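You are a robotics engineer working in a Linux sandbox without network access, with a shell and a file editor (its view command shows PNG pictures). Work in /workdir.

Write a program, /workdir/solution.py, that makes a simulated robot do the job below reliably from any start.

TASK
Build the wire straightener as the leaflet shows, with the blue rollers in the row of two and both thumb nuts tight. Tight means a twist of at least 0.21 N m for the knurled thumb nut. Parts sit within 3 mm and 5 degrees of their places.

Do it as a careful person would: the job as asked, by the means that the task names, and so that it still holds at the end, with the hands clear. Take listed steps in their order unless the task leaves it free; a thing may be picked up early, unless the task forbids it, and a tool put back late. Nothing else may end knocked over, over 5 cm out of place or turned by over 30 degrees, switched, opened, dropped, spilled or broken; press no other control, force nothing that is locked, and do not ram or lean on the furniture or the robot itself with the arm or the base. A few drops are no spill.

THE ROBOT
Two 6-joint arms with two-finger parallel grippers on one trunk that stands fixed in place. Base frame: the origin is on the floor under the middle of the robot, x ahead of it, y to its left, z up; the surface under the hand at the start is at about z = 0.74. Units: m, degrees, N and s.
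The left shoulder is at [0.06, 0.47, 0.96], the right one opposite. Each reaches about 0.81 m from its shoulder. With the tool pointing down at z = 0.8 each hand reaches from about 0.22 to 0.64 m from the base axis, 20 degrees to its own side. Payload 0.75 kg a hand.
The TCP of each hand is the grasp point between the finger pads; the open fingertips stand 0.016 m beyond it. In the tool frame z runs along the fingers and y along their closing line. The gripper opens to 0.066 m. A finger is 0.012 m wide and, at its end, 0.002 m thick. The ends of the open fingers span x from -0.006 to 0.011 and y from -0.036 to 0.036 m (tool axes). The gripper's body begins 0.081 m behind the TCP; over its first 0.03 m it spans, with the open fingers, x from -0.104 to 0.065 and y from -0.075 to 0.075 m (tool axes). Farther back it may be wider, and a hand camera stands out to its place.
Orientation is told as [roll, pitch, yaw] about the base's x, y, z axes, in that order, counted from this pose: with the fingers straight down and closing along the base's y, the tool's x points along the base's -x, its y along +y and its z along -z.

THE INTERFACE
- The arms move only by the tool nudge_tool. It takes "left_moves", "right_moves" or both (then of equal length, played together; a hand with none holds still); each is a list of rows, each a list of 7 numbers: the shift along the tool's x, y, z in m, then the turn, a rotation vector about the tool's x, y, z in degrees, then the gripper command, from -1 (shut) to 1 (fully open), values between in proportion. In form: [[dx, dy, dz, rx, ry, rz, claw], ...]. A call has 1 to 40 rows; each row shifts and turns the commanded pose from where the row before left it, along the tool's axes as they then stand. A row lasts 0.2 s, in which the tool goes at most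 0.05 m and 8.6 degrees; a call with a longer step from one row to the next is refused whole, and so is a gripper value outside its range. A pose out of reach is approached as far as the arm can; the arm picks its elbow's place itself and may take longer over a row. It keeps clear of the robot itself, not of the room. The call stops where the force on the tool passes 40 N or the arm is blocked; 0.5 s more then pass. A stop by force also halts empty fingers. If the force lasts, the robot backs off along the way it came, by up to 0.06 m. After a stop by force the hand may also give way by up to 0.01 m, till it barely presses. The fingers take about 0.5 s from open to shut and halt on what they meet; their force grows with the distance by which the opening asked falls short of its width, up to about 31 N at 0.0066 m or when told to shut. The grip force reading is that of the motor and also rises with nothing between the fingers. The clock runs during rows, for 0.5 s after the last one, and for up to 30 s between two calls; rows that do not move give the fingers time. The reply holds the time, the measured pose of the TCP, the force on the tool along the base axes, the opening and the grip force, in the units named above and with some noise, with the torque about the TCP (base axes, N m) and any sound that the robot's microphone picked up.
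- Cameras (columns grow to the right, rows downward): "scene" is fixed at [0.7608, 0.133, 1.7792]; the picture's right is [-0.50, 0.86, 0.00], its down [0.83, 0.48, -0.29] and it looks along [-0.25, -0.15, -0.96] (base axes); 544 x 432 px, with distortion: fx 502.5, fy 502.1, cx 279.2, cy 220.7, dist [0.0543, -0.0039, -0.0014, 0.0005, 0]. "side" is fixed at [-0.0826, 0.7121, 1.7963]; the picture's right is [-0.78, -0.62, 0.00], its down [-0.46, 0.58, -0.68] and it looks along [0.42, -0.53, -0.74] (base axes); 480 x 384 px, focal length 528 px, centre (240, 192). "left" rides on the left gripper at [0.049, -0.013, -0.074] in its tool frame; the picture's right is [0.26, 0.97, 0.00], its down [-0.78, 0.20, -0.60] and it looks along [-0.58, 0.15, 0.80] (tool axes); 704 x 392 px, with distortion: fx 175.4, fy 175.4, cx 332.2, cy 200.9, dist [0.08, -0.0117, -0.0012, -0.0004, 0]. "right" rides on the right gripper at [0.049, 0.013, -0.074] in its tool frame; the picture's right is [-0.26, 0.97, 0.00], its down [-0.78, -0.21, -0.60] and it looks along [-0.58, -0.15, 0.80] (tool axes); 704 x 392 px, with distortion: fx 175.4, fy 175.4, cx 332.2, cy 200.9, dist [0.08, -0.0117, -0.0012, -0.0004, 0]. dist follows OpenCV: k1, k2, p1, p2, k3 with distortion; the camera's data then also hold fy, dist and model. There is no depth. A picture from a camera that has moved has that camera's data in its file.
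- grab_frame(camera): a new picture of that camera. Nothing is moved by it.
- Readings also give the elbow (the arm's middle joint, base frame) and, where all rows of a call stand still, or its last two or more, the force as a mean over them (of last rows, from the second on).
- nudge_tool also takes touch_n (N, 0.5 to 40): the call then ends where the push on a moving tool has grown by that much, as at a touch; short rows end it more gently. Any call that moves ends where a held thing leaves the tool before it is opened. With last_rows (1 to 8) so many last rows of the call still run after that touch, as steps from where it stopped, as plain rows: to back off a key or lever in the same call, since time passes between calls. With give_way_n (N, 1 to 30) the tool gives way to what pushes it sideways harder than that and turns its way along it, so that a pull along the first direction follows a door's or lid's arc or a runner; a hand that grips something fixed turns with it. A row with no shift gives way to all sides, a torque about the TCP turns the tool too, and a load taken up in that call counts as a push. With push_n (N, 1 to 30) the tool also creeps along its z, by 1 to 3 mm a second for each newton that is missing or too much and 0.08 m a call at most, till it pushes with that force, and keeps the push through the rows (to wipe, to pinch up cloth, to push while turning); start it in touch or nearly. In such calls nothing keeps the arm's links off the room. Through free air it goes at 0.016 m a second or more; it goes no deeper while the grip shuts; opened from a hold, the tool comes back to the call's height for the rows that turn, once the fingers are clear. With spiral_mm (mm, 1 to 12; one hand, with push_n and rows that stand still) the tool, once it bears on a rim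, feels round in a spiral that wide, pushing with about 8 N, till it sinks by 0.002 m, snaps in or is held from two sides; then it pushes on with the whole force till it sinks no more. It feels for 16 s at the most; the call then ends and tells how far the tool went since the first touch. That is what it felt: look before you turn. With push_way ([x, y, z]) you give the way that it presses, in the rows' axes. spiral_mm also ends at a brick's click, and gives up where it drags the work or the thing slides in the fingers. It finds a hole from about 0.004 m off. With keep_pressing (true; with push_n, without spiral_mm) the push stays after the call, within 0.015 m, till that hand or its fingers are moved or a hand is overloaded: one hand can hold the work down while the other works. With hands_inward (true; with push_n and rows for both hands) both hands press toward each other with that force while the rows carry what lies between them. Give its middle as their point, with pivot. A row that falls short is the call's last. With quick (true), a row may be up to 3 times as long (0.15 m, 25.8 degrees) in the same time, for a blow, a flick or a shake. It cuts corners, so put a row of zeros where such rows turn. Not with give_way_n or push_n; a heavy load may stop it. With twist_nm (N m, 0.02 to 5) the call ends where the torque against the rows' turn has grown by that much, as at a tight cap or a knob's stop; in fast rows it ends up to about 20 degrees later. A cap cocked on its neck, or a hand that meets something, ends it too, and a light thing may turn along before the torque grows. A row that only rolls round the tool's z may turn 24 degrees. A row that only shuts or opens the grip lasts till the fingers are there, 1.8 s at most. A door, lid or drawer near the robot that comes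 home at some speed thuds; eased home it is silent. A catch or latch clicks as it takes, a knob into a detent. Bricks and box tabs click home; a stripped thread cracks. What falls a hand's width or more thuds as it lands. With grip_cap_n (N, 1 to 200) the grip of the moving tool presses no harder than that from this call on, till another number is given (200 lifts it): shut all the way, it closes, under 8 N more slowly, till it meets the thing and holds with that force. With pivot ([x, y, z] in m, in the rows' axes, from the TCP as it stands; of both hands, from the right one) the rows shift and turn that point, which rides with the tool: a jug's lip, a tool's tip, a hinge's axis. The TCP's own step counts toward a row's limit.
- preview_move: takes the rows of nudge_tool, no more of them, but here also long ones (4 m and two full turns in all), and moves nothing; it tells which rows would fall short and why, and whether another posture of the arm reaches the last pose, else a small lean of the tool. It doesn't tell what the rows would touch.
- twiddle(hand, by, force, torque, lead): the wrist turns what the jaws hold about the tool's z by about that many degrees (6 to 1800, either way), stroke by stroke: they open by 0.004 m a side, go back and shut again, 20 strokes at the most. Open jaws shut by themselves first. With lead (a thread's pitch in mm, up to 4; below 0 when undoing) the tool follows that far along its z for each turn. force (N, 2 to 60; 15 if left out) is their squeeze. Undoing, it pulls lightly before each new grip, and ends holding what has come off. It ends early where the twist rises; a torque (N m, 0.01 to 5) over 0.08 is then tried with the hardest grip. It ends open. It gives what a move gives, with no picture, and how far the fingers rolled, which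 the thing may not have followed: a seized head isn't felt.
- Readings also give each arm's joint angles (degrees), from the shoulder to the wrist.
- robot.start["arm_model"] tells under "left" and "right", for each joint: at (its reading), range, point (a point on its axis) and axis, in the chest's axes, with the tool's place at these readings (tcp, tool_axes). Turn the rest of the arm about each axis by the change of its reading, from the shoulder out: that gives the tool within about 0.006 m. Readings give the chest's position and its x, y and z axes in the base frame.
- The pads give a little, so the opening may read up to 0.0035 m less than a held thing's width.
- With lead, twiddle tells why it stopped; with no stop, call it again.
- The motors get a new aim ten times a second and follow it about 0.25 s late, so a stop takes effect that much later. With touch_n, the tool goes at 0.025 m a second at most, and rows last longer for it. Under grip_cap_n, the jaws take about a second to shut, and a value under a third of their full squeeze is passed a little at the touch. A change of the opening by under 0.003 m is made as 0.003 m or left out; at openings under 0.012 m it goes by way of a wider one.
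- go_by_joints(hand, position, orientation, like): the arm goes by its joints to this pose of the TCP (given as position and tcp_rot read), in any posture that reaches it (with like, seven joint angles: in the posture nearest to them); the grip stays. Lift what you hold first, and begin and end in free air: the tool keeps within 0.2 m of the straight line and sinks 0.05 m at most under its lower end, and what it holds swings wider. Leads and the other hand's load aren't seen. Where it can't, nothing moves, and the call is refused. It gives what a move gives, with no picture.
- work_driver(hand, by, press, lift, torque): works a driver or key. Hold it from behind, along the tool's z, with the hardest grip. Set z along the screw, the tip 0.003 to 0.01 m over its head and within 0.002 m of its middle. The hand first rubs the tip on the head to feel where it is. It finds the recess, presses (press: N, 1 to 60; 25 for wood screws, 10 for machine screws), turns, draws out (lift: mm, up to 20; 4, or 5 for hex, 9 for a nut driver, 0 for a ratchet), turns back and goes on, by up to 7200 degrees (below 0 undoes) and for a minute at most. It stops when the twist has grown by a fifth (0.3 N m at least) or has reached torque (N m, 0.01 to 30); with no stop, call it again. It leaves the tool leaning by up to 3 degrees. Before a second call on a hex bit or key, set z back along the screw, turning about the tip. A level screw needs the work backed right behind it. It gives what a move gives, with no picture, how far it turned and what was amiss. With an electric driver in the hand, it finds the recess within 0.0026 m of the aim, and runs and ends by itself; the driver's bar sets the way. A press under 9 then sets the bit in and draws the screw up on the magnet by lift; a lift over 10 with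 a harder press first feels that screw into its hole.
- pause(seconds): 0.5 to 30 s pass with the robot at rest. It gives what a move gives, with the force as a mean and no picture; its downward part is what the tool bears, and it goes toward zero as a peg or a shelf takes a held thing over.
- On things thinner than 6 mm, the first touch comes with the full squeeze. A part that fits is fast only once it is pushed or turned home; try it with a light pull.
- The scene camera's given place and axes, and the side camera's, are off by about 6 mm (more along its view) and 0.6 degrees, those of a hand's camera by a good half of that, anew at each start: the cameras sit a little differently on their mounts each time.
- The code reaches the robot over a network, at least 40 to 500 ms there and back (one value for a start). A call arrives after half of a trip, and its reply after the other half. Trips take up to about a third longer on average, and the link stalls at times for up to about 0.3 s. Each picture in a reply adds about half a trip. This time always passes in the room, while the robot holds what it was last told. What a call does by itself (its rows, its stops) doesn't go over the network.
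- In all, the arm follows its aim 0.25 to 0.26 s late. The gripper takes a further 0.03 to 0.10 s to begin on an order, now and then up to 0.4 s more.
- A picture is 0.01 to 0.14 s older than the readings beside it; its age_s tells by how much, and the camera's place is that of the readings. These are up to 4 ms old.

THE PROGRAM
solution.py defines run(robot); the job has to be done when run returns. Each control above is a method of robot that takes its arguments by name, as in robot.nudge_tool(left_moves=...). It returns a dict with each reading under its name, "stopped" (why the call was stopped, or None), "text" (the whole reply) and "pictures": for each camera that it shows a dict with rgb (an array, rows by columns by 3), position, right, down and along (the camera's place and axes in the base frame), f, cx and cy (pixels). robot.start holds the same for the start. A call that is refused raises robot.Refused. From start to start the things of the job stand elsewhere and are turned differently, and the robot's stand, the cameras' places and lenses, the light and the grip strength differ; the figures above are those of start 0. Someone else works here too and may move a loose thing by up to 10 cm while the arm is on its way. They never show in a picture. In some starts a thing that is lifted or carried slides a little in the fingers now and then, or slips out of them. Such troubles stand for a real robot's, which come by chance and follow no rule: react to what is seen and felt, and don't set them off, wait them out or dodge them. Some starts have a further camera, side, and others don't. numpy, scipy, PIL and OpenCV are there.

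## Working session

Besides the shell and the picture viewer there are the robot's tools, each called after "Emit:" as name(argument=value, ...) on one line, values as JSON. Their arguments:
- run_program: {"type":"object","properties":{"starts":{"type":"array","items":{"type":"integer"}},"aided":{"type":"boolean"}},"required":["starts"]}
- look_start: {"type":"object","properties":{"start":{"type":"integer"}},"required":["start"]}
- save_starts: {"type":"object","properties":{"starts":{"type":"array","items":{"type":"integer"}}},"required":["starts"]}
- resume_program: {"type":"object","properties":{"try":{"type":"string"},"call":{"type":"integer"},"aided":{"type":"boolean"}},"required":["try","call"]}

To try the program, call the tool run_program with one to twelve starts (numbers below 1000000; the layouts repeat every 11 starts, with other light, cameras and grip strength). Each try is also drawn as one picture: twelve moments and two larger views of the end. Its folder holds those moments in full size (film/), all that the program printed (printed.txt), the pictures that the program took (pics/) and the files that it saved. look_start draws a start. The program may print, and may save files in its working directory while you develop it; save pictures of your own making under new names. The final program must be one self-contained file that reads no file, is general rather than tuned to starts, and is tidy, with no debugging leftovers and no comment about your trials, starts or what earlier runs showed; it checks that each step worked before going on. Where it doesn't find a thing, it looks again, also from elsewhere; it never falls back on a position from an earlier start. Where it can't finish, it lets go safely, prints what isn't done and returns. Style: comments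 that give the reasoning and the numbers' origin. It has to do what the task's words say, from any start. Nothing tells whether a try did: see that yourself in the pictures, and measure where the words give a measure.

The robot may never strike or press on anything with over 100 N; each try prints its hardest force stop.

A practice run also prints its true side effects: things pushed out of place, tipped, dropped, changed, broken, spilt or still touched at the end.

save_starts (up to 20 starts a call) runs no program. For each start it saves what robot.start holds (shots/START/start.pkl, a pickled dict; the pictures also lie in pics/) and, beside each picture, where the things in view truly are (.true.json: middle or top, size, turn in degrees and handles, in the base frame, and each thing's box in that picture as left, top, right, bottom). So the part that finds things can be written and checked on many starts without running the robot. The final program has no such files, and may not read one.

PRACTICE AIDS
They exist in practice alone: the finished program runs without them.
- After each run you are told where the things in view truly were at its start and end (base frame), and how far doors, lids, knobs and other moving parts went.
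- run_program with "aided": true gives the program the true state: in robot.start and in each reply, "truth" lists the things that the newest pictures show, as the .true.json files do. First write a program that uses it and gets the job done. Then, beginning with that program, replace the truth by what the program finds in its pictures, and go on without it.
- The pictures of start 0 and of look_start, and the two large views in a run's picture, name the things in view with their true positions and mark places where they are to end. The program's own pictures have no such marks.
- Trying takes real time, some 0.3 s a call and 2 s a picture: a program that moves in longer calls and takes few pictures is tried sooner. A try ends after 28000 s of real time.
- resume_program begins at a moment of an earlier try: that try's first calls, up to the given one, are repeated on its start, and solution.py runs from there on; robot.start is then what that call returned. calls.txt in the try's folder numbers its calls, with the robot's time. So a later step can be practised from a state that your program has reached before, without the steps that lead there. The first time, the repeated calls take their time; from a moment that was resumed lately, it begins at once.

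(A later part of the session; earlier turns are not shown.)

```bash
cd /workdir/dev; cat src/d_vision.py
```

```text
# ============================================================================ pictures

def sample(image, u, outside=0.0):
    """The image's values at the pixels u (any shape, last axis column and row)."""
    flat = np.asarray(u, np.float32).reshape(-1, u.shape[-2], 2)
    got = cv2.remap(image, flat, None, cv2.INTER_LINEAR, borderValue=(outside,) * 4)
    return got.reshape(u.shape[:-1] + image.shape[2:])


def blur(image, sigma):
    return cv2.GaussianBlur(image, (0, 0), sigma)


STRETCH = np.float32([1.7, 1.7, 1.4])      # steel on the mat differs by little more than its colour
COLOURED = ('axle', 'bush', 'white', 'blue', 'nut', 'plate')


class View:
    """A picture with its camera. For a hand camera, `place` puts it where the calibration has it."""

    def __init__(self, picture, side=None, gap=None):
        U, _, V = np.linalg.svd(np.array([picture[k] for k in ('right', 'down', 'along')], float).T)
        self.rgb, self.p, self.R = np.asarray(picture['rgb']), np.array(picture['position'], float), U @ V
        self.f = np.array([picture['f'], picture.get('fy', picture['f'])], float)
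        self.c = np.array([picture['cx'], picture['cy']], float)
        self.lens = np.array(picture.get('dist', np.zeros(5)), float)
        self.side, self.gap = side, gap
        self.greys = []                             # the base and the trays
        self.blanks = []                            # things whose colours say nothing about a part
        if side:
            self.rgb = self.rgb[:290]               # below that there are only the fingers
            R = self.R @ MOUNT[side][1].T
            self.q = joints_for(side, self.p - R @ MOUNT[side][0], R)

    def place(self, cal):
        self.tool = cal.tool(self.side, self.q)
        self.p, self.R = cal.camera(self.side, self.q)
        self.greys = [cal.mark(name) for name in cal.MARKS]
        return self

    def distort(self, a, b):
        k1, k2, p1, p2, k3 = self.lens
        r = np.minimum(a * a + b * b, 5.5)          # the lens model folds back beyond the picture's corners
        gain = 1 + r * (k1 + r * (k2 + r * k3)) + 2 * p1 * b + 2 * p2 * a
        return np.stack([a * gain + p2 * r, b * gain + p1 * r], -1)

    def pixel(self, X):
        x = (X - self.p) @ self.R
        ahead = np.maximum(x[..., 2], 1e-3)
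        return self.distort(x[..., 0] / ahead, x[..., 1] / ahead) * self.f + self.c

    def moves(self, X, origin):
        """The pixels of X, and how they move with a shift of X and a turn about `origin`."""
        u = self.pixel(X)
        shift = (self.pixel(X[:, None] + 1e-5 * np.eye(3)) - u[:, None]).transpose(0, 2, 1) / 1e-5
        return u, np.concatenate([shift, np.cross((X - origin)[:, None], shift)], 2)

    @property
    @lru_cache(8)
    def log(self):
        """Log red and log blue over green, and log brightness, so that an edge in shadow is as
        strong as one in the light; all three scaled by STRETCH."""
        mix = np.float32([[1, 0, 1 / 3], [-1, -1, 1 / 3], [0, 1, 1 / 3]]) * STRETCH
        return np.log(blur(self.rgb.astype(np.float32), 0.7) + 16) @ mix

    @cached_property
    def free(self):
        """1 where the fingers don't hide the scene."""
        mask = np.ones(self.rgb.shape[:2], np.uint8)
        for side in (-1, 1) if self.side else ():
            corners = finger(self.gap, side)
            for k in range(len(corners) - 1):
                u = self.pixel(corners[k:k + 2].reshape(-1, 3) @ self.tool[1].T + self.tool[0])
                cv2.fillConvexPoly(mask, cv2.convexHull(u.clip(-5000, 5000).astype(np.int32)), 0)
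        return cv2.erode(mask, np.ones((5, 5), np.uint8), borderValue=0)

    def tint(self):
        """Log red and log blue over green, and log brightness, balanced on the green mat.

        Whatever the light, grey lies 0.19 and 0.15 above the mat in the first two.
        """
        red, blue, light = np.moveaxis(self.log / STRETCH, 2, 0)
        mat = (red + blue < -0.2) & (red < -0.03) & (blue < 0) & (light > 4.2)
        if mat.sum() < 500:
            return red - 0.03, blue + 0.05, light - 4.8
        return red - np.median(red[mat]) - 0.18, blue - np.median(blue[mat]) - 0.14, light - np.median(light[mat])

    @property
    @lru_cache(5)
    def grain(self):
        """The edges' directions as doubled angles, of length 1 wherever an edge stands out of the noise."""
        gx, gy = cv2.Sobel(self.log, -1, 1, 0, scale=1 / 8), cv2.Sobel(self.log, -1, 0, 1, scale=1 / 8)
        xx, yy, xy = (gx * gx).sum(2), (gy * gy).sum(2), (gx * gy).sum(2)
        return np.dstack([xx - yy, 2 * xy]) * (self.free / (xx + yy + 0.04 ** 2))[..., None]

    def contrast(self):
        """The tint less that of the background: a wide median, which keeps the trays' edges."""
        small = cv2.resize(self.log, None, fx=0.25, fy=0.25, interpolation=cv2.INTER_AREA)
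        hidden = cv2.resize(np.float32(self.free), small.shape[1::-1], interpolation=cv2.INTER_AREA) < 0.9
        own, small = self.log / STRETCH, np.clip(small / STRETCH * [170, 170, 80] + [128, 128, -210], 0, 255)
        small[hidden] = 255 * (np.indices(hidden.shape).sum(0) % 2)[hidden, None]       # no weight in a median
        around = cv2.resize(np.float32(cv2.medianBlur(np.uint8(small + 0.5), 23)), own.shape[1::-1])
        return np.moveaxis(own - (around - np.float32([128, 128, -210])) / np.float32([170, 170, 80]), 2, 0)

    @lru_cache(20)
    def likeness(self, kind):
        """From -1 to 1: how much each pixel has the colour of that kind of thing."""
        red, blue, light = self.tint()
        if kind == 'blue':
            tests = [ramp(blue - red, 0.2, 0.35)]
        elif kind == 'plate':
            glare = 0.25 * (self.rgb[..., 0] > 235)                   # there the red is cut off
            tests = [ramp(red + glare, 0.45, 0.6), ramp(red + blue + glare / 2, 0.25, 0.4)]
        elif kind == 'bush':
            tests = [ramp(red, 0.08, 0.16), ramp(red - blue, 0.2, 0.35), ramp(red + blue, 0.45, 0.3)]
        elif kind == 'cloth':
            tests = [ramp(red, -0.07, -0.02), ramp(-blue, 0.3, 0.45), ramp(red + blue, -0.05, -0.15)]
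        elif kind == 'nut':
            tests = [ramp(red, -0.07, -0.02), ramp(red, 0.28, 0.2), ramp(-blue, 0.1, 0.2), ramp(red + blue, 0.0, -0.1)]
        elif kind == 'mat':
            tests = [ramp(-red, 0.08, 0.13), ramp(-blue, 0.03, 0.08)]
        else:
            # Steel and white plastic are grey: that stands out on the mat, and their shine does on a tray.
            redder, bluer, lighter = self.contrast()
            tests = [ramp(np.maximum(-red, -blue), 0.14, 0.08), ramp(abs(red - blue), 0.2, 0.12)]
            shine = ramp(lighter, 0.15, 0.35)
            if kind == 'white':
                apart = np.minimum(shine, ramp(light, -0.1, 0.1))
            else:
                off_the_greys = 1 - 2 * self.showing(self.greys)
                on_mat = np.min([ramp(redder + bluer, 0.12, 0.22), ramp(lighter, -0.7, -0.4), off_the_greys], 0)
                apart = np.maximum(on_mat, shine)
            # The base has their colour but is plain, so there they show by their edges.
            busy = ramp(blur(norm(self.grain, axis=2), 1.5), 0.4, 0.7)
            tests += [apart + self.showing(self.greys[:1], -0.002) * (busy - apart) * (kind == 'axle')]
        like = np.float32(np.min(tests, 0))
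        if kind in ('nut', 'bush'):
            like[(light > 0.45) & (like < 0)] = 0                     # a glare has no colour
        return like * (self.telling if kind in COLOURED else self.free)

    @property
    @lru_cache(8)
    def telling(self):
        """1 where the picture's colour says something about a part."""
        return self.free * (1 - self.showing(self.blanks))

    def showing(self, things, margin=0.002):
        """1 where the picture has one of these things, grown by the margin."""
        rows, columns = self.rgb.shape[:2]
        u = lattice(np.arange(1.5, columns, 4), np.arange(1.5, rows, 4)).transpose(1, 0, 2)
        x = cv2.undistortPoints(((u - self.c) / self.f).reshape(-1, 1, 2), np.eye(3), self.lens).reshape(u.shape)
        rays = np.dstack([x, np.ones(u.shape[:2])]) @ self.R.T
        hit = np.zeros(u.shape[:2], np.float32)
        for thing in things:
            hit[thing.shape.depth(thing.own(self.p), rays @ thing.R, shrink=-margin) < np.inf] = 1
        return cv2.resize(hit, None, fx=4, fy=4)[:rows, :columns]

    @lru_cache(6)
    def layers(self, kind, sigma):
        """Edge directions and colour likeness in one image, blurred for a search in coarse steps."""
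        colour = self.likeness(kind) if kind in COLOURED else np.zeros_like(self.grain[..., 0])
        return blur(np.dstack([self.grain * max(1.0, sigma / 1.5), colour]), sigma)


def visible_edges(thing, view, others=()):
    X, T = thing.shape.edges(thing.own(view.p))
    X, T = thing.world(X), T @ thing.R.T
    shown = sample(view.free, view.pixel(X)) > 0.5 if len(X) else np.zeros(0, bool)
    for other in others:
        shown &= other.depth(view.p, X - view.p) > 0.99
        if thing.kind == 'tray':        # its edges are faint, and easily mistaken for a neighbour's
            shown &= other.distance(X) > 0.012
    return X[shown], T[shown]


Fit = namedtuple('Fit', 'x covariance met shown')


def fit_edges(thing, views, prior, spans, others=(), start=np.zeros(6)):
    """Pull the thing's edges onto the nearest edges in the views, looking `spans` pixels to each side.

    `prior` is the covariance of its pose. Gives the shift and turn, their covariance, and the
    numbers of edge points that were met and that should show.
    """
    x, weight = start.copy(), np.linalg.inv(prior)
    for span in spans:
        now, steps, rows = thing.nudged(x), np.arange(-span - 1, span + 1.01, 0.5), [np.zeros((0, 8))]
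        for view in views:
            X, T = visible_edges(now, view, others)
            if len(X) == 0:
                continue
            u, J = view.moves(X, now.p)
            along = np.einsum('nij,nj->ni', J[..., :3], T)
            normal = unit(along[:, ::-1] * [1, -1])
            profile = sample(view.log, u[:, None] + steps[:, None] * normal[:, None])
            slope, t, i = norm(profile[:, 2:] - profile[:, :-2], axis=2), steps[1:-1], np.arange(len(u))
            before, here, after = slope[:, :-2], slope[:, 1:-1], slope[:, 2:]
            peaks = np.minimum(here, 0.25) * (here >= before) * (here >= after) * np.exp(-0.5 * (t[1:-1] / span) ** 2)
            k = peaks.argmax(1)
            a, b, c = before[i, k], here[i, k], after[i, k]
            offset = t[k + 1] + 0.25 * (a - c) / np.minimum(a - 2 * b + c, -1e-6)
            # An edge counts by its contrast, and only if it runs the way the model's does.
            grain = sample(view.grain, u + offset.clip(-span, span)[:, None] * normal)
            fits = grain[:, 0] * (normal[:, 0] ** 2 - normal[:, 1] ** 2) + grain[:, 1] * 2 * normal.prod(1)
            trust = (peaks[i, k] > 0) * ramp(fits, 0.2, 0.7).clip(0)
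            rows.append(np.c_[np.einsum('ni,nij->nj', normal, J), np.where(trust > 0, offset, 0), trust])
        rows = np.concatenate(rows)
        J, offset, trust, step = rows[:, :6], rows[:, 6], rows[:, 7], np.zeros(6)
        for scale in np.geomspace(span, max(span / 4, 0.6), 5):
            w = trust / 0.6 ** 2 / (1 + ((offset - J @ step) / scale) ** 2) ** 2
            H = J.T @ (J * w[:, None]) + weight
            step = np.linalg.solve(H, J.T @ (w * offset) - weight @ x)
        x += step
    return Fit(x, np.linalg.inv(H), (trust * (abs(offset - J @ step) < 1)).sum(), len(offset))


def template(thing, view, others=(), cells=17):
    """Pixels on the thing's edges, on its faces and just around it, how they move with it,
    the edges' doubled directions and the weights of the colours."""
    X, T = visible_edges(thing, view, others)
    steps = np.linspace(-1, 1, cells) * (thing.shape.radius + 0.004)
    rays = thing.p - view.p + lattice(steps, steps) @ np.linalg.svd((thing.p - view.p)[None])[2][1:]
    depth = thing.depth(view.p, rays)
    faces = depth < np.inf
    halo = (cv2.dilate(np.uint8(faces), np.ones((1 + cells // 12 * 2,) * 2, np.uint8)) > 0) & ~faces
    depth[~faces] = 1
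    Y = view.p + rays * depth[..., None]
    own = thing.own(Y)
    for x, y, _, _, r in thing.shape.holes:
        faces &= np.hypot(own[..., 0] - x, own[..., 1] - y) > r
    for other in others:
        clear = other.depth(view.p, rays) > np.where(halo, 0.9, depth)
        faces, halo = faces & clear, halo & clear
    u, J = view.moves(np.r_[X, Y[faces], Y[halo]], thing.p)
    a, b = unit(np.einsum('nij,nj->ni', J[:len(X), :, :3], T)).T
    colours = np.r_[np.ones(faces.sum()), np.full(halo.sum(), -0.5)] * 4 / cells ** 2
    return u, J, np.float32(np.c_[b * b - a * a, -2 * a * b]), np.float32(colours)


def agreement(view, kind, sigma, u, directions):
    """For a template at the pixels u: how well each edge point is met, and the colour's likeness at the others."""
    seen, count = sample(view.layers(kind, sigma), u), len(directions)
    return np.maximum(seen[..., :count, 0] * directions[:, 0] + seen[..., :count, 1] * directions[:, 1], 0), seen[..., count:, 2]


def match(thing, views, moves, sigma, others=(), cells=17):
    """How well the views show the thing after each of the small `moves` (shift, turn)."""
    score = np.zeros(len(moves))
    for view in views:
        u, J, directions, colours = template(thing, view, others, cells)
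        if len(u):
            moved = (moves @ J.reshape(-1, 6).T).reshape(len(moves), -1, 2) + u
            edges, like = agreement(view, thing.kind, sigma, moved, directions)
            # Any clutter meets a quarter of an edge.
            score += (edges - 0.25).sum(1) * thing.shape.step / (6 * thing.shape.radius) + like @ colours
    return score / len(views)


def quality(thing, views, others=()):
    """The mean agreement of the edges, and by how much the colour inside exceeds that around; 1 at best."""
    got, most = np.zeros(3), np.full(3, 1e-9)
    for view in views:
        u, _, directions, colours = template(thing, view, others, 29)
        if len(u):
            edges, like = agreement(view, thing.kind, 0.6, u, directions)
            telling, faces = sample(view.telling + 0.4 * (view.free - view.telling), u)[len(edges):], colours > 0
            got += edges.sum(), like[faces].sum(), like[~faces].sum()
            most += len(edges), telling[faces].sum(), telling[~faces].sum()
    edges, inside, around = got / most
    return edges, (inside - around) / 2


def credit(part, views, others=()):
    """How far the views bear a part out: over 0.7 if it is there."""
    edges, colour = quality(part, views, others)
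    bushes = [other for other in others if other.kind == 'bush']
    if part.kind == 'white' and part.p[2] > DECK and any(bush.distance(part.p) < 0.025 for bush in bushes):
        return max(edges + colour, 1.35 * edges)        # on the assembly it has no colour of its own
    return edges + colour if colour > 0.15 else 0


def locate(thing, views, prior, others=()):
    """fit_edges from the best of many random moves, where `prior` is too wide for the edges alone."""
    draws = np.random.default_rng(0).multivariate_normal(np.zeros(6), prior, 1500)
    scatter = max(np.median(norm(view.moves(thing.world(thing.shape.skin[::7]), thing.p)[1] @ draws[:20].T, axis=1))
                  for view in views)
    starts, spans = [np.zeros(6)], [3, 2, 2]
    if scatter > 2:
        sigma = 1.5 if scatter < 8 else 3.0
        scores = np.concatenate([match(thing, views, part, sigma, others) for part in np.split(1.3 * draws, 3)])
        starts += list(1.3 * draws[np.argsort(-scores)[:2 if scatter < 8 else 6]])
        spans = [4, 3, 2, 2] if scatter < 8 else [8, 6, 4, 3, 2, 2]
    fits = [fit_edges(thing, views, prior, spans, others, x) for x in starts]
    return max(fits, key=lambda fit: fit.met - surprise(fit.x, prior) / 2)


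# ============================================================================ finding things

CELL = 0.003
TOP = lattice(np.arange(0.19, 0.85, CELL), np.arange(-0.66, 0.66, CELL), [0.0])[:, :, 0]     # the table in cells


def best_place(patches, yaws, allowed=True):
    """Where a pattern fits best. A patch is a map and its rectangles (x0, x1, y0, y1, weight)."""
    best = (-np.inf,)
    reach = np.arange(-75, 76) * CELL
    for yaw in rad(yaws):
        x, y = np.moveaxis(lattice(reach, reach) @ rz(yaw)[:2, :2], -1, 0)
        score = 0
        for image, *rectangles in patches:
            inside = [((x0 < x) & (x < x1) & (y0 < y) & (y < y1), w) for x0, x1, y0, y1, w in rectangles]
            kernel = sum(mask * w / mask.sum() for mask, w in inside)
            score = score + cv2.filter2D(image, -1, kernel.astype(np.float32), borderType=cv2.BORDER_CONSTANT)
        score = np.where(allowed, score, -9)
        k = np.unravel_index(score.argmax(), score.shape)
        best = max(best, (score[k], yaw, k), key=lambda entry: entry[0])
    return best[0], TOP[best[2]], rz(best[1])


def framed(a, b, rim=0.015):
    """Rectangles that weigh the mean inside half sizes a, b against the mean of a rim around."""
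    share = a * b / ((a + rim) * (b + rim) - a * b)
    return (-a, a, -b, b, 1 + share), (-a - rim, a + rim, -b - rim, b + rim, -1 - share)


def mosaic(views, image_of, z, hiding=()):
    """The mean of the views' images on the level z, from above; 0 where none shows it."""
    total, weights = 0, 1e-3
    for view in views:
        rays = TOP + z * EZ - view.p
        u = view.pixel(view.p + rays)
        weight = sample(view.free, u) * (norm(rays, axis=2) < 0.3 if view.side else True)
        for thing in hiding:
            weight[weight > 0] = thing.depth(view.p, rays[weight > 0]) > 1
        total, weights = total + weight * sample(np.float32(image_of(view)), u), weights + weight
    return np.float32(total / weights)


def right_way_round(thing, views, others=()):
    """The base and the plate look the same after half a turn, but for their holes."""
    return max((thing, thing.at(thing.p, thing.R @ rz(np.pi))), key=lambda either: quality(either, views, others)[0])


def find_base(views, trays, hiding):
    """The base is neither mat nor tray, and mostly the brightest thing on the table."""
    bare = np.min([tray.distance(TOP + DECK * EZ) for tray in trays], 0) > 0.003
    solid = mosaic(views, lambda view: np.minimum(-view.likeness('mat'), ramp(view.tint()[2], -0.6, 0.4)), DECK, hiding)
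    bright = mosaic(views, lambda view: ramp(view.tint()[2], 0.2, 0.4), DECK, hiding)
    image = np.where(bare, np.minimum(solid, (solid + bright) / 2), -1)
    score, p, R = best_place([(image, *framed(.108, .038))], range(0, 180, 4), (abs(TOP[..., 1]) < 0.27) & (TOP[..., 0] < 0.7))
    return Thing('base', p + DECK * EZ, R).scored(score / 2)


def find_plate(views, hiding, z=PLATE_ON_BATTENS):
    red = mosaic(views, lambda view: view.likeness('plate'), z, hiding)
    score, p, R = best_place([(red, *framed(.108, .026))], range(0, 180, 4), TOP[..., 0] < 0.7)
    return Thing('plate', p + z * EZ, R).scored(score / 2)


def find_leaflet(views):
    """The leaflet leans back by 28 degrees; its lower edge is where paper meets mat."""
    solid = mosaic(views, lambda view: -view.likeness('mat'), TABLE)
    paper = np.minimum(solid, mosaic(views, lambda view: ramp(view.tint()[2], -0.3, -0.1), TABLE))
    ends = (0, .012, -.25, -.21, -.2), (0, .012, .21, .25, -.2)
    score, p, R = best_place([(paper, (0, .012, -.21, .21, .7), (0, .05, -.19, .19, .3)),
                              (solid, (-.02, 0, -.21, .21, -.6), *ends)], range(-30, 31, 2), TOP[..., 0] > 0.6)
    return Thing('leaflet', p + TABLE * EZ, R @ ry(rad(28))).scored(score / 2)


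def find_tray(views, side, hiding):
    solid = mosaic(views, lambda view: -view.likeness('mat'), DECK, hiding)
    dark = np.minimum(solid, mosaic(views, lambda view: ramp(view.tint()[2], 0.3, 0.1), DECK, hiding))
    score, p, R = best_place([(dark, (-.1, .1, -.13, .13, 1)), (solid, *framed(.1, .13))], range(-20, 21, 2),
                             (-SIGN[side] * TOP[..., 1] > 0.1) & (TOP[..., 0] > 0.32))
    return Thing('tray', p + DECK * EZ, R).scored(score / 3)


def find_cloth(views, hiding):
    """Whatever is yellow over more than a nut's width, as a heap up to 45 mm high; a list of one or none."""
    yellow = np.uint8(blur(mosaic(views, lambda view: view.likeness('cloth'), DECK, hiding), 1.5) > 0) * (TOP[..., 1] < 0)
    core = cv2.morphologyEx(yellow, cv2.MORPH_OPEN, np.ones((13, 13), np.uint8))
    for _ in range(12):                 # take in its corners again
        core = cv2.dilate(core, None) & yellow
    inward = cv2.distanceTransform(core, cv2.DIST_L2, 3)[::4, ::4] * CELL
    heap, heights = TOP[::4, ::4][inward > 0], np.minimum(0.012 + 1.5 * inward[inward > 0], 0.045)
    if len(heap) == 0:
        return []
    middle = heap.mean(0)
    shape = Shape([(x, y, 0, height, .009) for (x, y, _), height in zip(heap - middle, heights)], step=0.02)
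    return [Thing('cloth', middle + TABLE * EZ, shape=shape)]


def seeds(kind, views, open_ground, heights):
    """Places where the views agree on a spot of that kind's colour, best first."""
    radius = {'axle': 0.007, 'bush': 0.01}.get(kind, 0.016)
    away = norm(lattice(*[np.arange(-12, 13) * CELL] * 2), axis=2)
    disc, ring = away < radius, (away > SHAPES[kind].radius + 0.003) & (away < SHAPES[kind].radius + 0.012)
    votes = [mosaic(views, lambda view: 0.5 + blur(view.likeness(kind), 1.5) / 2, z) for z in heights]
    vote = cv2.filter2D(np.dstack(votes), -1, np.float32(disc / disc.sum() - 0.8 * ring / ring.sum())).max(2) * open_ground
    peaks = (vote > 0.15) & (vote >= cv2.dilate(vote, np.ones((9, 9), np.uint8)))
    return TOP[peaks][np.argsort(-vote[peaks])]


def best_views(p, views, others=(), count=3):
    """The nearest views that show the surroundings of p."""
    X = p + lattice(*[[-0.012, 0.012]] * 2, [0.0]).reshape(-1, 3)

    def worth(view):
        shown = sample(view.free, view.pixel(X)) > 0
        for other in others:
            shown &= other.depth(view.p, X - view.p) > 0.9
        return shown.mean() ** 2 / norm(view.p - p)

    return [view for view in sorted(views, key=worth, reverse=True)[:count] if worth(view) > 1.5]


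# The tilts (degrees) at which a part rests on a flat top, and those at which it may lean on an edge.
RESTING = {'axle': (0, 99), 'bush': (0, 100, 180), 'white': (0, 90), 'blue': (0, 90), 'nut': (0, 90, 180)}
LEANING = {'axle': (30, 55, 75, 120), 'bush': (30, 60, 130), 'white': (20, 42, 65), 'blue': (20, 42, 65), 'nut': (25, 55, 135)}
SYMMETRIC = ('white', 'blue')


def identify(kind, seed, views, levels, misfit, others=(), reach=0.012):
    """The pose of a part of that kind near `seed` that fits the views best, resting on one of the levels.

    `misfit` tells by how many metres a pose goes against gravity or into other things.
    """
    steps = np.linspace(-reach, reach, 11)
    moves = np.pad(lattice(steps, steps).reshape(-1, 2), ((0, 0), (0, 4)))
    fits = []
    # A pose with fewer freedoms is the likelier one at an equal fit.
    for tilts, bonus in ((RESTING[kind][:1], 0.12), (RESTING[kind][1:], 0.06), (LEANING[kind], 0)):
        guesses = []
        for level in levels:
            for tilt in tilts:
                count = 1 if tilt % 180 == 0 else int(4 + 16 * np.sin(rad(tilt)))
                for yaw in np.arange(count) * 2 * np.pi / count:
                    part = Thing(kind, seed, rz(yaw) @ ry(rad(tilt))).resting_on(level)
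                    scores = match(part, views, moves, 1.5, others)
                    guesses.append((scores.max(), part.nudged(moves[scores.argmax()])))
        for _, part in sorted(guesses, key=lambda guess: -guess[0])[:len(levels) if tilts == (0,) else 4]:
            prior = spread(0.003, 0.001, 0.5, 0.5) if part.upright else spread(0.004, 0.002, 8, 8)
            part = part.nudged(fit_edges(part, views, prior, [3, 3, 2, 2], others).x)
            fits.append((bonus + match(part, views, np.zeros((1, 6)), 0.6, others, 29)[0] - 50 * misfit(part), part))
        part = max(fits, key=lambda fit: fit[0])[1]
        part.score = credit(part, views, others) - 50 * misfit(part)
        if part.score > 1.2 and quality(part, views, others)[0] > 0.7:
            break
    return part
```

```bash
cd /workdir/dev; sed -n 318,335p src/h_build.py; cat util.py devjob.py; cat t8.py; ls ../runs | tail -30
```

```text
            self.audit(self.to_check.pop())
        elif self.to_look_at:
            self.look_around(self.to_look_at.pop(), 0.12)
        elif awkwardness(self.base.p, self.base.R[:, 0]).max() > 1:
            self.bring_base_near()
        elif self.to_tighten:
            self.screw_down(self.to_tighten[0])
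        else:
            self.fit(self.open_places()[0])

    def finish(self):
        """Put down whatever is still held, take the hands away and tell what is left to do."""
        for arm in self.arms.values():
            try:
                if arm.held:
                    self.put_aside(arm)
                self.park(arm)
            except (Trouble, Miss, self.robot.Refused) as trouble:
import os,sys,json,glob,pickle,time
sys.path.insert(0,'/workdir');sys.path.insert(0,'/workdir/dev')
import build
from job import *
from mont import mont
np.set_printoptions(suppress=True,linewidth=200,precision=2)
def picture(png):
    d=json.load(open(png[:-4]+'.json'));d['rgb']=cv2.imread(png)[...,::-1].copy();return d
def draw(view,things,box=None,s=3,size=50,others=(),gamma=.75):
    if box is None:
        u=view.pixel(things[0].p).astype(int);box=(u[0]-size,u[1]-size,u[0]+size,u[1]+size)
    M=np.array([[s,0,-box[0]*s],[0,s,-box[1]*s]],float)
    im=cv2.warpAffine(np.ascontiguousarray(view.rgb[...,::-1]),M,(int((box[2]-box[0])*s),int((box[3]-box[1])*s)),flags=cv2.INTER_CUBIC)
    im=(255*(im/255.)**gamma).astype(np.uint8)
    for t in things:
        X,T=visible_edges(t,view,others)
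        for u in (view.pixel(X)-box[:2])*s:
            if 0<=u[0]<im.shape[1]-1 and 0<=u[1]<im.shape[0]-1: im[int(u[1]):int(u[1])+2,int(u[0]):int(u[0])+2]=(255,0,255)
    return im
def label(im,t,y=12): cv2.putText(im,str(t),(2,y),0,.42,(0,255,255),1);return im
def old_views(run,pkl):
    import core
    old=pickle.load(open(pkl,'rb'))[0];cal=Calibration();cal.x,cal.P=old.x.copy(),old.P.copy();cal.x[[12,40]]+=.001
    L=[l for l in pickle.load(open(f'/workdir/runs/{run}/log.pkl','rb')) if l['kind']=='pic']
    F=sorted(f for f in glob.glob(f'/workdir/runs/{run}/pics/*.png') if not os.path.basename(f).startswith('000'))[-len(L):]
    V=[]
    for l,f in zip(L,F):
        v=View(picture(f),l['side'],l['gap']).place(cal);v.tag,v.name,v.truth=l['tag'],os.path.basename(f)[:3],l['truth'];V.append(v)
    return cal,V
import devjob
from devjob import load
np.set_printoptions(suppress=True,linewidth=200,precision=1)
class Off:
    n=0;t=0
def views_of(run,cal=None,keep=lambda l:True):
    L=pickle.load(open(f'/workdir/runs/{run}/log.pkl','rb'));F=sorted(f for f in glob.glob(f'/workdir/runs/{run}/pics/*.png') if not os.path.basename(f).startswith('000') and f.endswith(('left.png','right.png')));F.sort(key=lambda f:int(os.path.basename(f).split('_')[0]))
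    V=[]
    for l,f in zip(L,F[-len(L):]):
        if not keep(l): continue
        c=cal
        if c is None: c=Calibration();c.x=l['x']
        v=View(picture(f),l['side'],l['gap']).place(c);v.n,v.truth,v.file,v.logged=l['n'],l['truth'],f,l;V.append(v)
    return V
KIND={'steel axle':'axle','flanged bronze bush':'bush','white guide roller':'white','blue guide roller':'blue','straightener base':'base'}
STARTS=[11,1,13,3,26,27,6,29,8,9,10]
import sys,pickle,time
sys.path.insert(0,'/workdir/dev')
import job
from job import *
np.set_printoptions(suppress=True,linewidth=200,precision=1)
LOG=[]
OUT=[None]
def say(*w):
    if OUT[0] is None: return print(*w)
    print(*w,file=OUT[0],flush=True)
class Counted:
    def __init__(s, robot, n=0): s.__dict__.update(robot=robot, n=n, start=robot.start, Refused=robot.Refused, last=robot.start, t=0)
    def __getattr__(s, name):
        def call(**k):
            s.n += 1
            s.last = r = getattr(s.robot, name)(**k)
            s.t = r.get('time_s', s.t)
            if (r.get('stopped') and 'torque grew' not in r['stopped']) or 'out of reach' in r.get('text',''): say('   !!', s.n, r.get('stopped'), extra(r)[:200])
            return r
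        return call
def extra(r): return ' | '.join(l for l in r['text'].split('\n') if not l.startswith(('left_', 'right_', 'chest', 'time_s')) and 'joints allow' not in l)
def fmt(w):
    if isinstance(w,(float,np.floating)): return '%.2f'%w if abs(w)<20 else '%.0f'%w
    return str(w)
def note(self,*w): say('%d t%.0f'%(self.robot.n,self.robot.t),*map(fmt,w))
Workplace.note=note
_look=Arm.look
def look(self):
    v=_look(self);v.n=self.robot.n;v.truth=self.robot.last.get('truth')
    LOG.append(dict(n=v.n,side=self.side,gap=self.gap,truth=v.truth,x=self.cal.x.copy(),held=self.held and (self.held.kind,self.held.p,self.held.R)));return v
Arm.look=look
def _red(self): return (_shape,(next((k for k,s in SHAPES.items() if s is self),None) or self.rounds,))
def _shape(k): return SHAPES[k] if isinstance(k,str) else Shape(k,step=.02)
Shape.__reduce__=_red
def save(name,w):
    r=w.robot;w.robot=None
    for a in w.arms.values(): a.robot=None
    pickle.dump((r.n,w),open(name+'.pkl','wb'));w.robot=r
    for a in w.arms.values(): a.robot=r
    pickle.dump(LOG,open('log.pkl','wb'))
def load(path,robot=None):
    n,w=pickle.load(open(path,'rb'))
    if robot:
        w.robot=Counted(robot,n)
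        for a in w.arms.values(): a.robot=w.robot
    return w
def note(self,*w):
    if w[0]=='checkpoint':
        save('cp%d'%self.robot.n,self);say('== cp',self.robot.n,'t%.0f'%self.robot.t,'fitted',len(self.fitted),'cpu %.0f'%time.process_time());return
    say('%d t%.0f'%(self.robot.n,self.robot.t),*map(fmt,w))
Workplace.note=note
def devrun(robot,resume=None,stop=None):
    import traceback
    OUT[0]=open('notes.txt','w')
    w=load(resume,robot) if resume else Builder(Counted(robot))
    if resume:
        w.__dict__.setdefault('to_check',[])
    if stop:
        op=Builder.open_places
        Builder.open_places=lambda self:[] if len(self.fitted)>=stop else op(self)
    try:
        if not resume: w.survey()
        w.build()
    except (Trouble,Miss,robot.Refused) as e: print('Stopped:',e);say('STOPPED',e,traceback.format_exc()[-600:])
    except Exception as e: print('CRASH',traceback.format_exc()[-500:]);say(traceback.format_exc());save('end',w);return
    w.finish();save('end',w)
MOVES=[]
_learn=Servo.learn
def learn(self,q,ways,error):
    MOVES.append(dict(side=self.side,q=q,ways=ways,error=error,aim=self.aim_for(q,ways),x=self.x.copy(),origin=self.origin));_learn(self,q,ways,error)
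Servo.learn=learn
_save=save
def save(name,w): _save(name,w);pickle.dump(MOVES,open('moves.pkl','wb'))
def chaos(seed,P=dict(axle=.15,bush=.15,white=.22,blue=.27,plate=.4,nut=.25)):
    """Practice only: let parts fall on the way to their seats."""
    rng=np.random.default_rng(seed);_line_up=Builder.line_up;_send=Arm.send;state=dict(on=None,n={})
    def line_up(self,arm,place):
        k=arm.held.kind
        if rng.random()<P[k]*.6**state['n'].get(k,0) and arm.load.distance(self.base.p)>.06: state['on']=arm
        try: return _line_up(self,arm,place)
        finally: state['on']=None
    def send(self,rows,**o):
        if state['on'] is not self or len(rows)<8: return _send(self,rows,**o)
        state['on']=None;k=int(rng.integers(4,min(len(rows),37)));kind=self.held.kind;state['n'][kind]=state['n'].get(kind,0)+1
        rows=[list(r) for r in rows[:k+3]];opened=(self.gap+.008)/.033-1
        for r in rows[k:]: r[6]=min(opened,1)
        self.take(self.robot.nudge_tool(**{self.side+'_moves':rows}));self.aim=self.servo.restart(self.q)
        lost,self.held=self.load,None;say('   CHAOS',self.robot.n,kind,k,lost.p*1e3)
        raise Miss(f'the {NAME[kind]} slipped out of the fingers',lost.p)
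    Builder.line_up=line_up;Arm.send=send
def chaos2(seed,P=dict(axle=.06,bush=.06,white=.1,blue=.1,plate=1,nut=.25)):
    """Practice only: let parts fall, also right over their seats."""
    rng=np.random.default_rng(seed);_insert=Builder.insert;_send=Arm.send;_press=Builder.press;state=dict(on=None,n={},left=0,hook=False)
    def insert(self,arm,place):
        k=arm.held.kind;n=state['n'].get(k,0)
        if rng.random()<P[k]*(.5**n if n<2 else 0):
            if k=='plate' and n==0 and rng.random()<.35: state['hook']=True
            else: state['on']=arm;state['left']=int(rng.choice(3,p=(.35,.45,.2) if k in('plate','nut') else (.4,.4,.2)))
        try: return _insert(self,arm,place)
        finally: state['on']=None;state['hook']=False
    def fall(self,rows,k,why):
        kind=self.held.kind;state['n'][kind]=state['n'].get(kind,0)+1;opened=min((self.gap+.008)/.033-1,1)
        rows=[list(r) for r in rows[:k+3]]+[[0]*6+[opened]]
        for r in rows[k:]: r[6]=opened
        self.take(self.robot.nudge_tool(**{self.side+'_moves':rows}));self.aim=self.servo.restart(self.q)
        lost,self.held=self.load,None;say('   CHAOS',self.robot.n,kind,why,k,lost.p*1e3)
        raise Miss(f'the {NAME[kind]} slipped out of the fingers',lost.p)
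    def press(self,arm,p,R,rim,depth=.011):
        if not state['hook']: return _press(self,arm,p,R,rim,depth)
        state['hook']=False;a=rad(rng.uniform(2,6))*rng.choice([-1,1]);end=(R@arm.held.R)[:,0]*.094*rng.choice([-1,1])
        R2=rz(a)@R;over=p+end-rz(a)@end+(rim+.004)*EZ-R2@arm.held.p
        arm.line(over,R2,.005);arm.settle(over,R2,.0007);fall(arm,[],0,'hook %.1f'%deg(a))
    def send(self,rows,**o):
        if state['on'] is not self or len(rows)<3 or not self.held: return _send(self,rows,**o)
        if state['left']: state['left']-=1;return _send(self,rows,**o)
        state['on']=None;fall(self,rows,int(rng.integers(min(4,len(rows)-2),min(len(rows),36))),'of %d'%len(rows))
    Builder.insert=insert;Builder.press=press;Arm.send=send
from util import *
log=[];Workplace.note=lambda s,*a:print('   ',*map(devjob.fmt,a))
run='027_start79';w=load(f'/workdir/runs/{run}/cp620.pkl');w.robot=Off
print(sorted(os.path.basename(f) for f in glob.glob(f'/workdir/runs/{run}/pics/*') if 'scene.png' in f or 'side.png' in f))
for f in sorted(glob.glob(f'/workdir/runs/{run}/pics/*'))[::1]:
    if f.endswith(('scene.png','side.png')):
        V=[View(picture(f))]
        r=find_plate(V,w.fixtures[1:2]);r2=find_plate(V,w.fixtures[1:2],DECK+.04);print(os.path.basename(f),r.p*1e3,r.score,w.base.distance(r.p),r2.p*1e3,deg(azimuth(r2.R[:,0])))
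        if w.base.distance(r.p)<.025: rough=r2
V=views_of(run,w.cal,keep=lambda l:620<l['n']<654);print([v.n for v in V])
for pair in ([V[-5],V[-4]],[V[-3],V[-2]],[V[1],V[2]]):
    w.look_from=lambda *a:pair
    pl=w.measure_plate(rough)
w.loose.append(pl);print(w.strays())
for v in V: w.sight(v,'base')
place=w.open_places()[0];plan=w.plan([pl],place.carried(w.base.p,w.base.R));print(plan.cost,plan.side,plan.direct,slant_of(plan.hold))
cv2.imwrite('/workdir/v/p79.png',np.hstack([draw(v,[pl],size=130,s=2) for v in V[1:4]]))
026_start63
026_start64
026_start65
026_start67
027_start68
027_start69
027_start70
027_start71
027_start72
027_start73
027_start74
027_start75
027_start76
027_start77
027_start78
027_start79
028_start79
029_start79
030_start80
030_start81
030_start82
030_start83
030_start84
030_start85
030_start86
030_start87
030_start88
030_start89
030_start90
030_start91
```

```bash
cd /workdir/runs; grep -v ' sight \| part \|towing' 030_start89/notes.txt | sed -n 1,110p | cut -c1-190
```

```text
3 t7 overview 0.82 0.82 0.89 0.90 0.80
17 t33 plate [ 607.6 -331.4  773.1] 1.29 1.85
== cp 76 t109 fitted 0 cpu 76
76 t109 tow 3.27 right [473.8 -40.1 758. ] [ 285. -170.  758.] [ 366.8 -123.7  758. ] 30 [0.3 0.7 0.1] []
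102 t182 base 0.82 [ 376. -126.  758.] 28
== cp 123 t223 fitted 0 cpu 77
123 t223 plan axle [581.5 333.4 768. ] 0.40 True 0.61 left 36 True
125 t228 again axle [582.1 333.8 768.7] [0.5 0.4 0.7] 0.38 0.58 0.46
127 t232 gripped 10.60 [-1.  -0.3 -0.6]
129 t238 hold 0.45 [0.1 0.3 1. ] [-0.  -1.8  0. ]
129 t238 hover [-0.9  0.4 -2.7] 1.49
133 t244 peck 12.00 [-0.6 -0.1 14.5] [ 1.  -1.7  5.3]
134 t246 down [ 0.9 -2.2 -0.7]
138 t251 seated axle [-0.  -0.7 -0.4] 1.59 0.50 0.37
== cp 138 t251 fitted 1 cpu 78
138 t251 plan axle [568.6 382.9 762.1] 1.00 True 0.64 left 36 True
140 t256 again axle [569.7 383.6 763. ] [1.1 0.8 0.9] 0.77 0.62 0.47
145 t263 gripped 10.50 [1.4 0.  0.9]
147 t270 hold 0.48 [-0.6  0.1 -0.3] [ 0.1 -0.5 -0.1]
147 t270 hover [-2.1  0.4 -2.4] 0.37
151 t277 peck 12.00 [-0.3 -0.2 14.7] [ 0.7 -3.1 10.6]
156 t284 peck 12.00 [ 0.9  0.1 15.7] [ 0.8 -2.7 10.4]
161 t292 peck 12.00 [ 0.  -0.9 16.6] [ 0.2 -1.2  5.1]
162 t293 down [ 0.5 -2.5  0.5]
166 t298 seated axle [ 0.2 -0.3 -0.8] 0.97 0.49 0.35
== cp 166 t298 fitted 2 cpu 79
166 t298 plan axle [420.4 298.5 762. ] 0.38 True 0.54 left -36 True
168 t303 again axle [421.3 298.8 762.2] [0.9 0.3 0.2] 0.47 0.55 0.77
170 t307 gripped 10.50 [-0.9  0.6  1. ]
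172 t313 hold 0.55 [ 0.9 -0.5  0.2] [-0.6  1.6 -0.4]
172 t313 hover [0.8 0.4 0.9] 1.52
177 t321 peck 12.00 [ 0.6 -0.  16.4] [-0.  -1.3  2.9]
178 t322 down [ 0.4 -1.3  0.1]
182 t327 seated axle [0.5 0.2 3.8] 0.54 0.37 0.63
188 t336 seated axle [ 0.2 -0.1 -0.2] 0.98 0.54 0.59
== cp 188 t336 fitted 3 cpu 80
188 t336 plan axle [399.5 110.5 748.9] 103 False 16.35 left 90 False
== cp 194 t345 fitted 3 cpu 81
194 t345 plan axle [398.5 114.1 747.9] 98 True 2.79 left -47 True
196 t350 again axle [399.1 113.9 747.7] [ 0.7 -0.2 -0.2] 99 0.61 0.66
198 t354 gripped 10.60 [1.7 0.  0.9]
200 t360 hold 0.57 [-0.6  0.1 -0.6] [-1.6  5.9 -1.4]
200 t360 hover [-3.1 -0.5 -1.5] 6.12
202 t362 hold 0.47 [-2.   0.4  3.1] [-0.  -0.4 -0. ]
202 t362 hover [-2.5 -0.4 -5.1] 0.60
205 t367 peck 12.00 [ 0.1  0.5 15.7] [ 1.4 -2.3  7.1]
209 t373 peck 12.00 [ 0.3 -0.2 15. ] [ 0.9 -2.3  7. ]
210 t375 down [ 3.5 -5.1  7.4]
211 t377 down [  5.6 -12.    7.2]
212 t380 down [  8.  -19.8   7.1]
216 t384 seated axle [-0.3 -0.2 -0.1] 0.34 0.23 0.53
222 t393 seated axle [-0.4  0.1 10.2] 1.04 0.19 0.34
222 t393 MISS the axle is not on its seat [ 313.8 -135.6  768.7]
== cp 222 t393 fitted 3 cpu 82
230 t408 seated axle [ 0.1  0.  -0.5] 0.46 0.10 0.21
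== cp 230 t408 fitted 3 cpu 82
== cp 244 t421 fitted 3 cpu 109
244 t421 plan axle [ 323.1 -153.5  780. ] 0.19 False 0.00 right -0.00 True
== cp 250 t456 fitted 3 cpu 115
250 t456 plan axle [ 323.  -153.6  780.1] 0.78 True 0.00 right -0.00 True
252 t464 again axle [ 323.  -153.6  779.9] [ 0.1 -0.1 -0.2] 0.81 0.54 0.15
== cp 258 t472 fitted 3 cpu 121
258 t472 plan axle [ 322.9 -153.5  780.1] 1.18 True 0.00 right -0.00 True
260 t481 again axle [ 323.1 -153.5  780. ] [ 0.2 -0.  -0.1] 1.18 0.46 0.15
== cp 266 t488 fitted 3 cpu 127
266 t488 plan axle [ 322.9 -153.8  780.1] 0.64 True 0.00 right -0.00 True
268 t496 again axle [ 323.2 -153.7  779.8] [ 0.4  0.1 -0.3] 0.71 0.47 0.15
== cp 274 t504 fitted 3 cpu 133
274 t504 plan axle [ 323.  -153.6  780.1] 0.76 True 0.00 right -0.00 True
276 t513 again axle [ 323.1 -153.7  779.9] [ 0.  -0.1 -0.2] 0.79 0.50 0.12
== cp 282 t520 fitted 3 cpu 139
282 t520 plan axle [ 323.  -153.5  780.1] 0.91 True 0.00 right -0.00 True
284 t529 again axle [ 323.  -153.8  779.9] [ 0.  -0.3 -0.1] 0.94 0.49 0.11
== cp 290 t536 fitted 3 cpu 144
290 t536 plan axle [ 322.9 -153.7  780.1] 0.96 True 0.00 right -0.00 True
292 t545 again axle [ 323.2 -153.7  780.1] [ 0.3 -0.  -0. ] 0.97 0.49 0.12
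== cp 298 t552 fitted 3 cpu 151
298 t552 plan axle [ 322.6 -154.   780.1] 1.26 True 0.00 right -0.00 True
300 t561 again axle [ 323.  -153.9  780. ] [ 0.4  0.1 -0.1] 1.22 0.46 0.16
== cp 306 t568 fitted 3 cpu 156
306 t568 plan axle [ 322.9 -153.7  780.1] 1.40 True 0.00 right -0.00 True
308 t576 again axle [ 323.1 -153.6  780.1] [ 0.1  0.1 -0.1] 1.38 0.49 0.10
== cp 314 t584 fitted 3 cpu 162
314 t584 plan axle [ 322.8 -153.9  780.1] 0.98 True 0.00 right -0.00 True
316 t592 again axle [ 323.1 -153.9  780. ] [ 0.3 -0.1 -0.1] 0.97 0.49 0.18
== cp 322 t600 fitted 3 cpu 168
322 t600 plan axle [ 322.9 -153.4  780.1] 1.05 True 0.00 right -0.00 True
324 t609 again axle [ 323.1 -153.8  780. ] [ 0.1 -0.3 -0.1] 1.05 0.50 0.14
== cp 330 t616 fitted 3 cpu 175
330 t616 plan axle [ 322.9 -153.7  780.1] 0.94 True 0.00 right -0.00 True
332 t625 again axle [ 323.2 -153.7  779.9] [ 0.3 -0.  -0.2] 0.88 0.50 0.13
== cp 338 t633 fitted 3 cpu 181
338 t633 plan axle [ 322.8 -153.7  780.1] 0.87 True 0.00 right -0.00 True
340 t641 again axle [ 323.1 -153.5  779.8] [ 0.3  0.2 -0.3] 0.88 0.50 0.16
== cp 346 t649 fitted 3 cpu 186
346 t649 plan axle [ 322.9 -153.7  780.1] 0.81 True 0.00 right -0.00 True
348 t657 again axle [ 323.3 -153.5  779.8] [ 0.5  0.2 -0.3] 0.80 0.47 0.13
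== cp 354 t665 fitted 3 cpu 192
354 t665 plan axle [ 323.  -153.6  780.1] 0.81 True 0.00 right -0.00 True
356 t673 again axle [ 323.1 -153.7  779.9] [ 0.1 -0.  -0.2] 0.83 0.49 0.12
== cp 362 t681 fitted 3 cpu 199
362 t681 plan axle [ 322.9 -153.7  780.1] 1.35 True 0.00 right -0.00 True
364 t690 again axle [ 323.3 -153.6  779.7] [ 0.4  0.2 -0.4] 1.38 0.51 0.14
== cp 370 t698 fitted 3 cpu 204
370 t698 plan axle [ 323.  -153.8  780.1] 0.73 True 0.00 right -0.00 True
372 t706 again axle [ 323.2 -154.   779.8] [ 0.2 -0.2 -0.3] 0.73 0.51 0.16
== cp 378 t714 fitted 3 cpu 210
378 t714 plan axle [ 322.8 -153.9  780.1] 0.88 True 0.00 right -0.00 True
380 t722 again axle [ 323.2 -153.6  779.8] [ 0.4  0.3 -0.3] 0.84 0.51 0.16
== cp 386 t730 fitted 3 cpu 216
```

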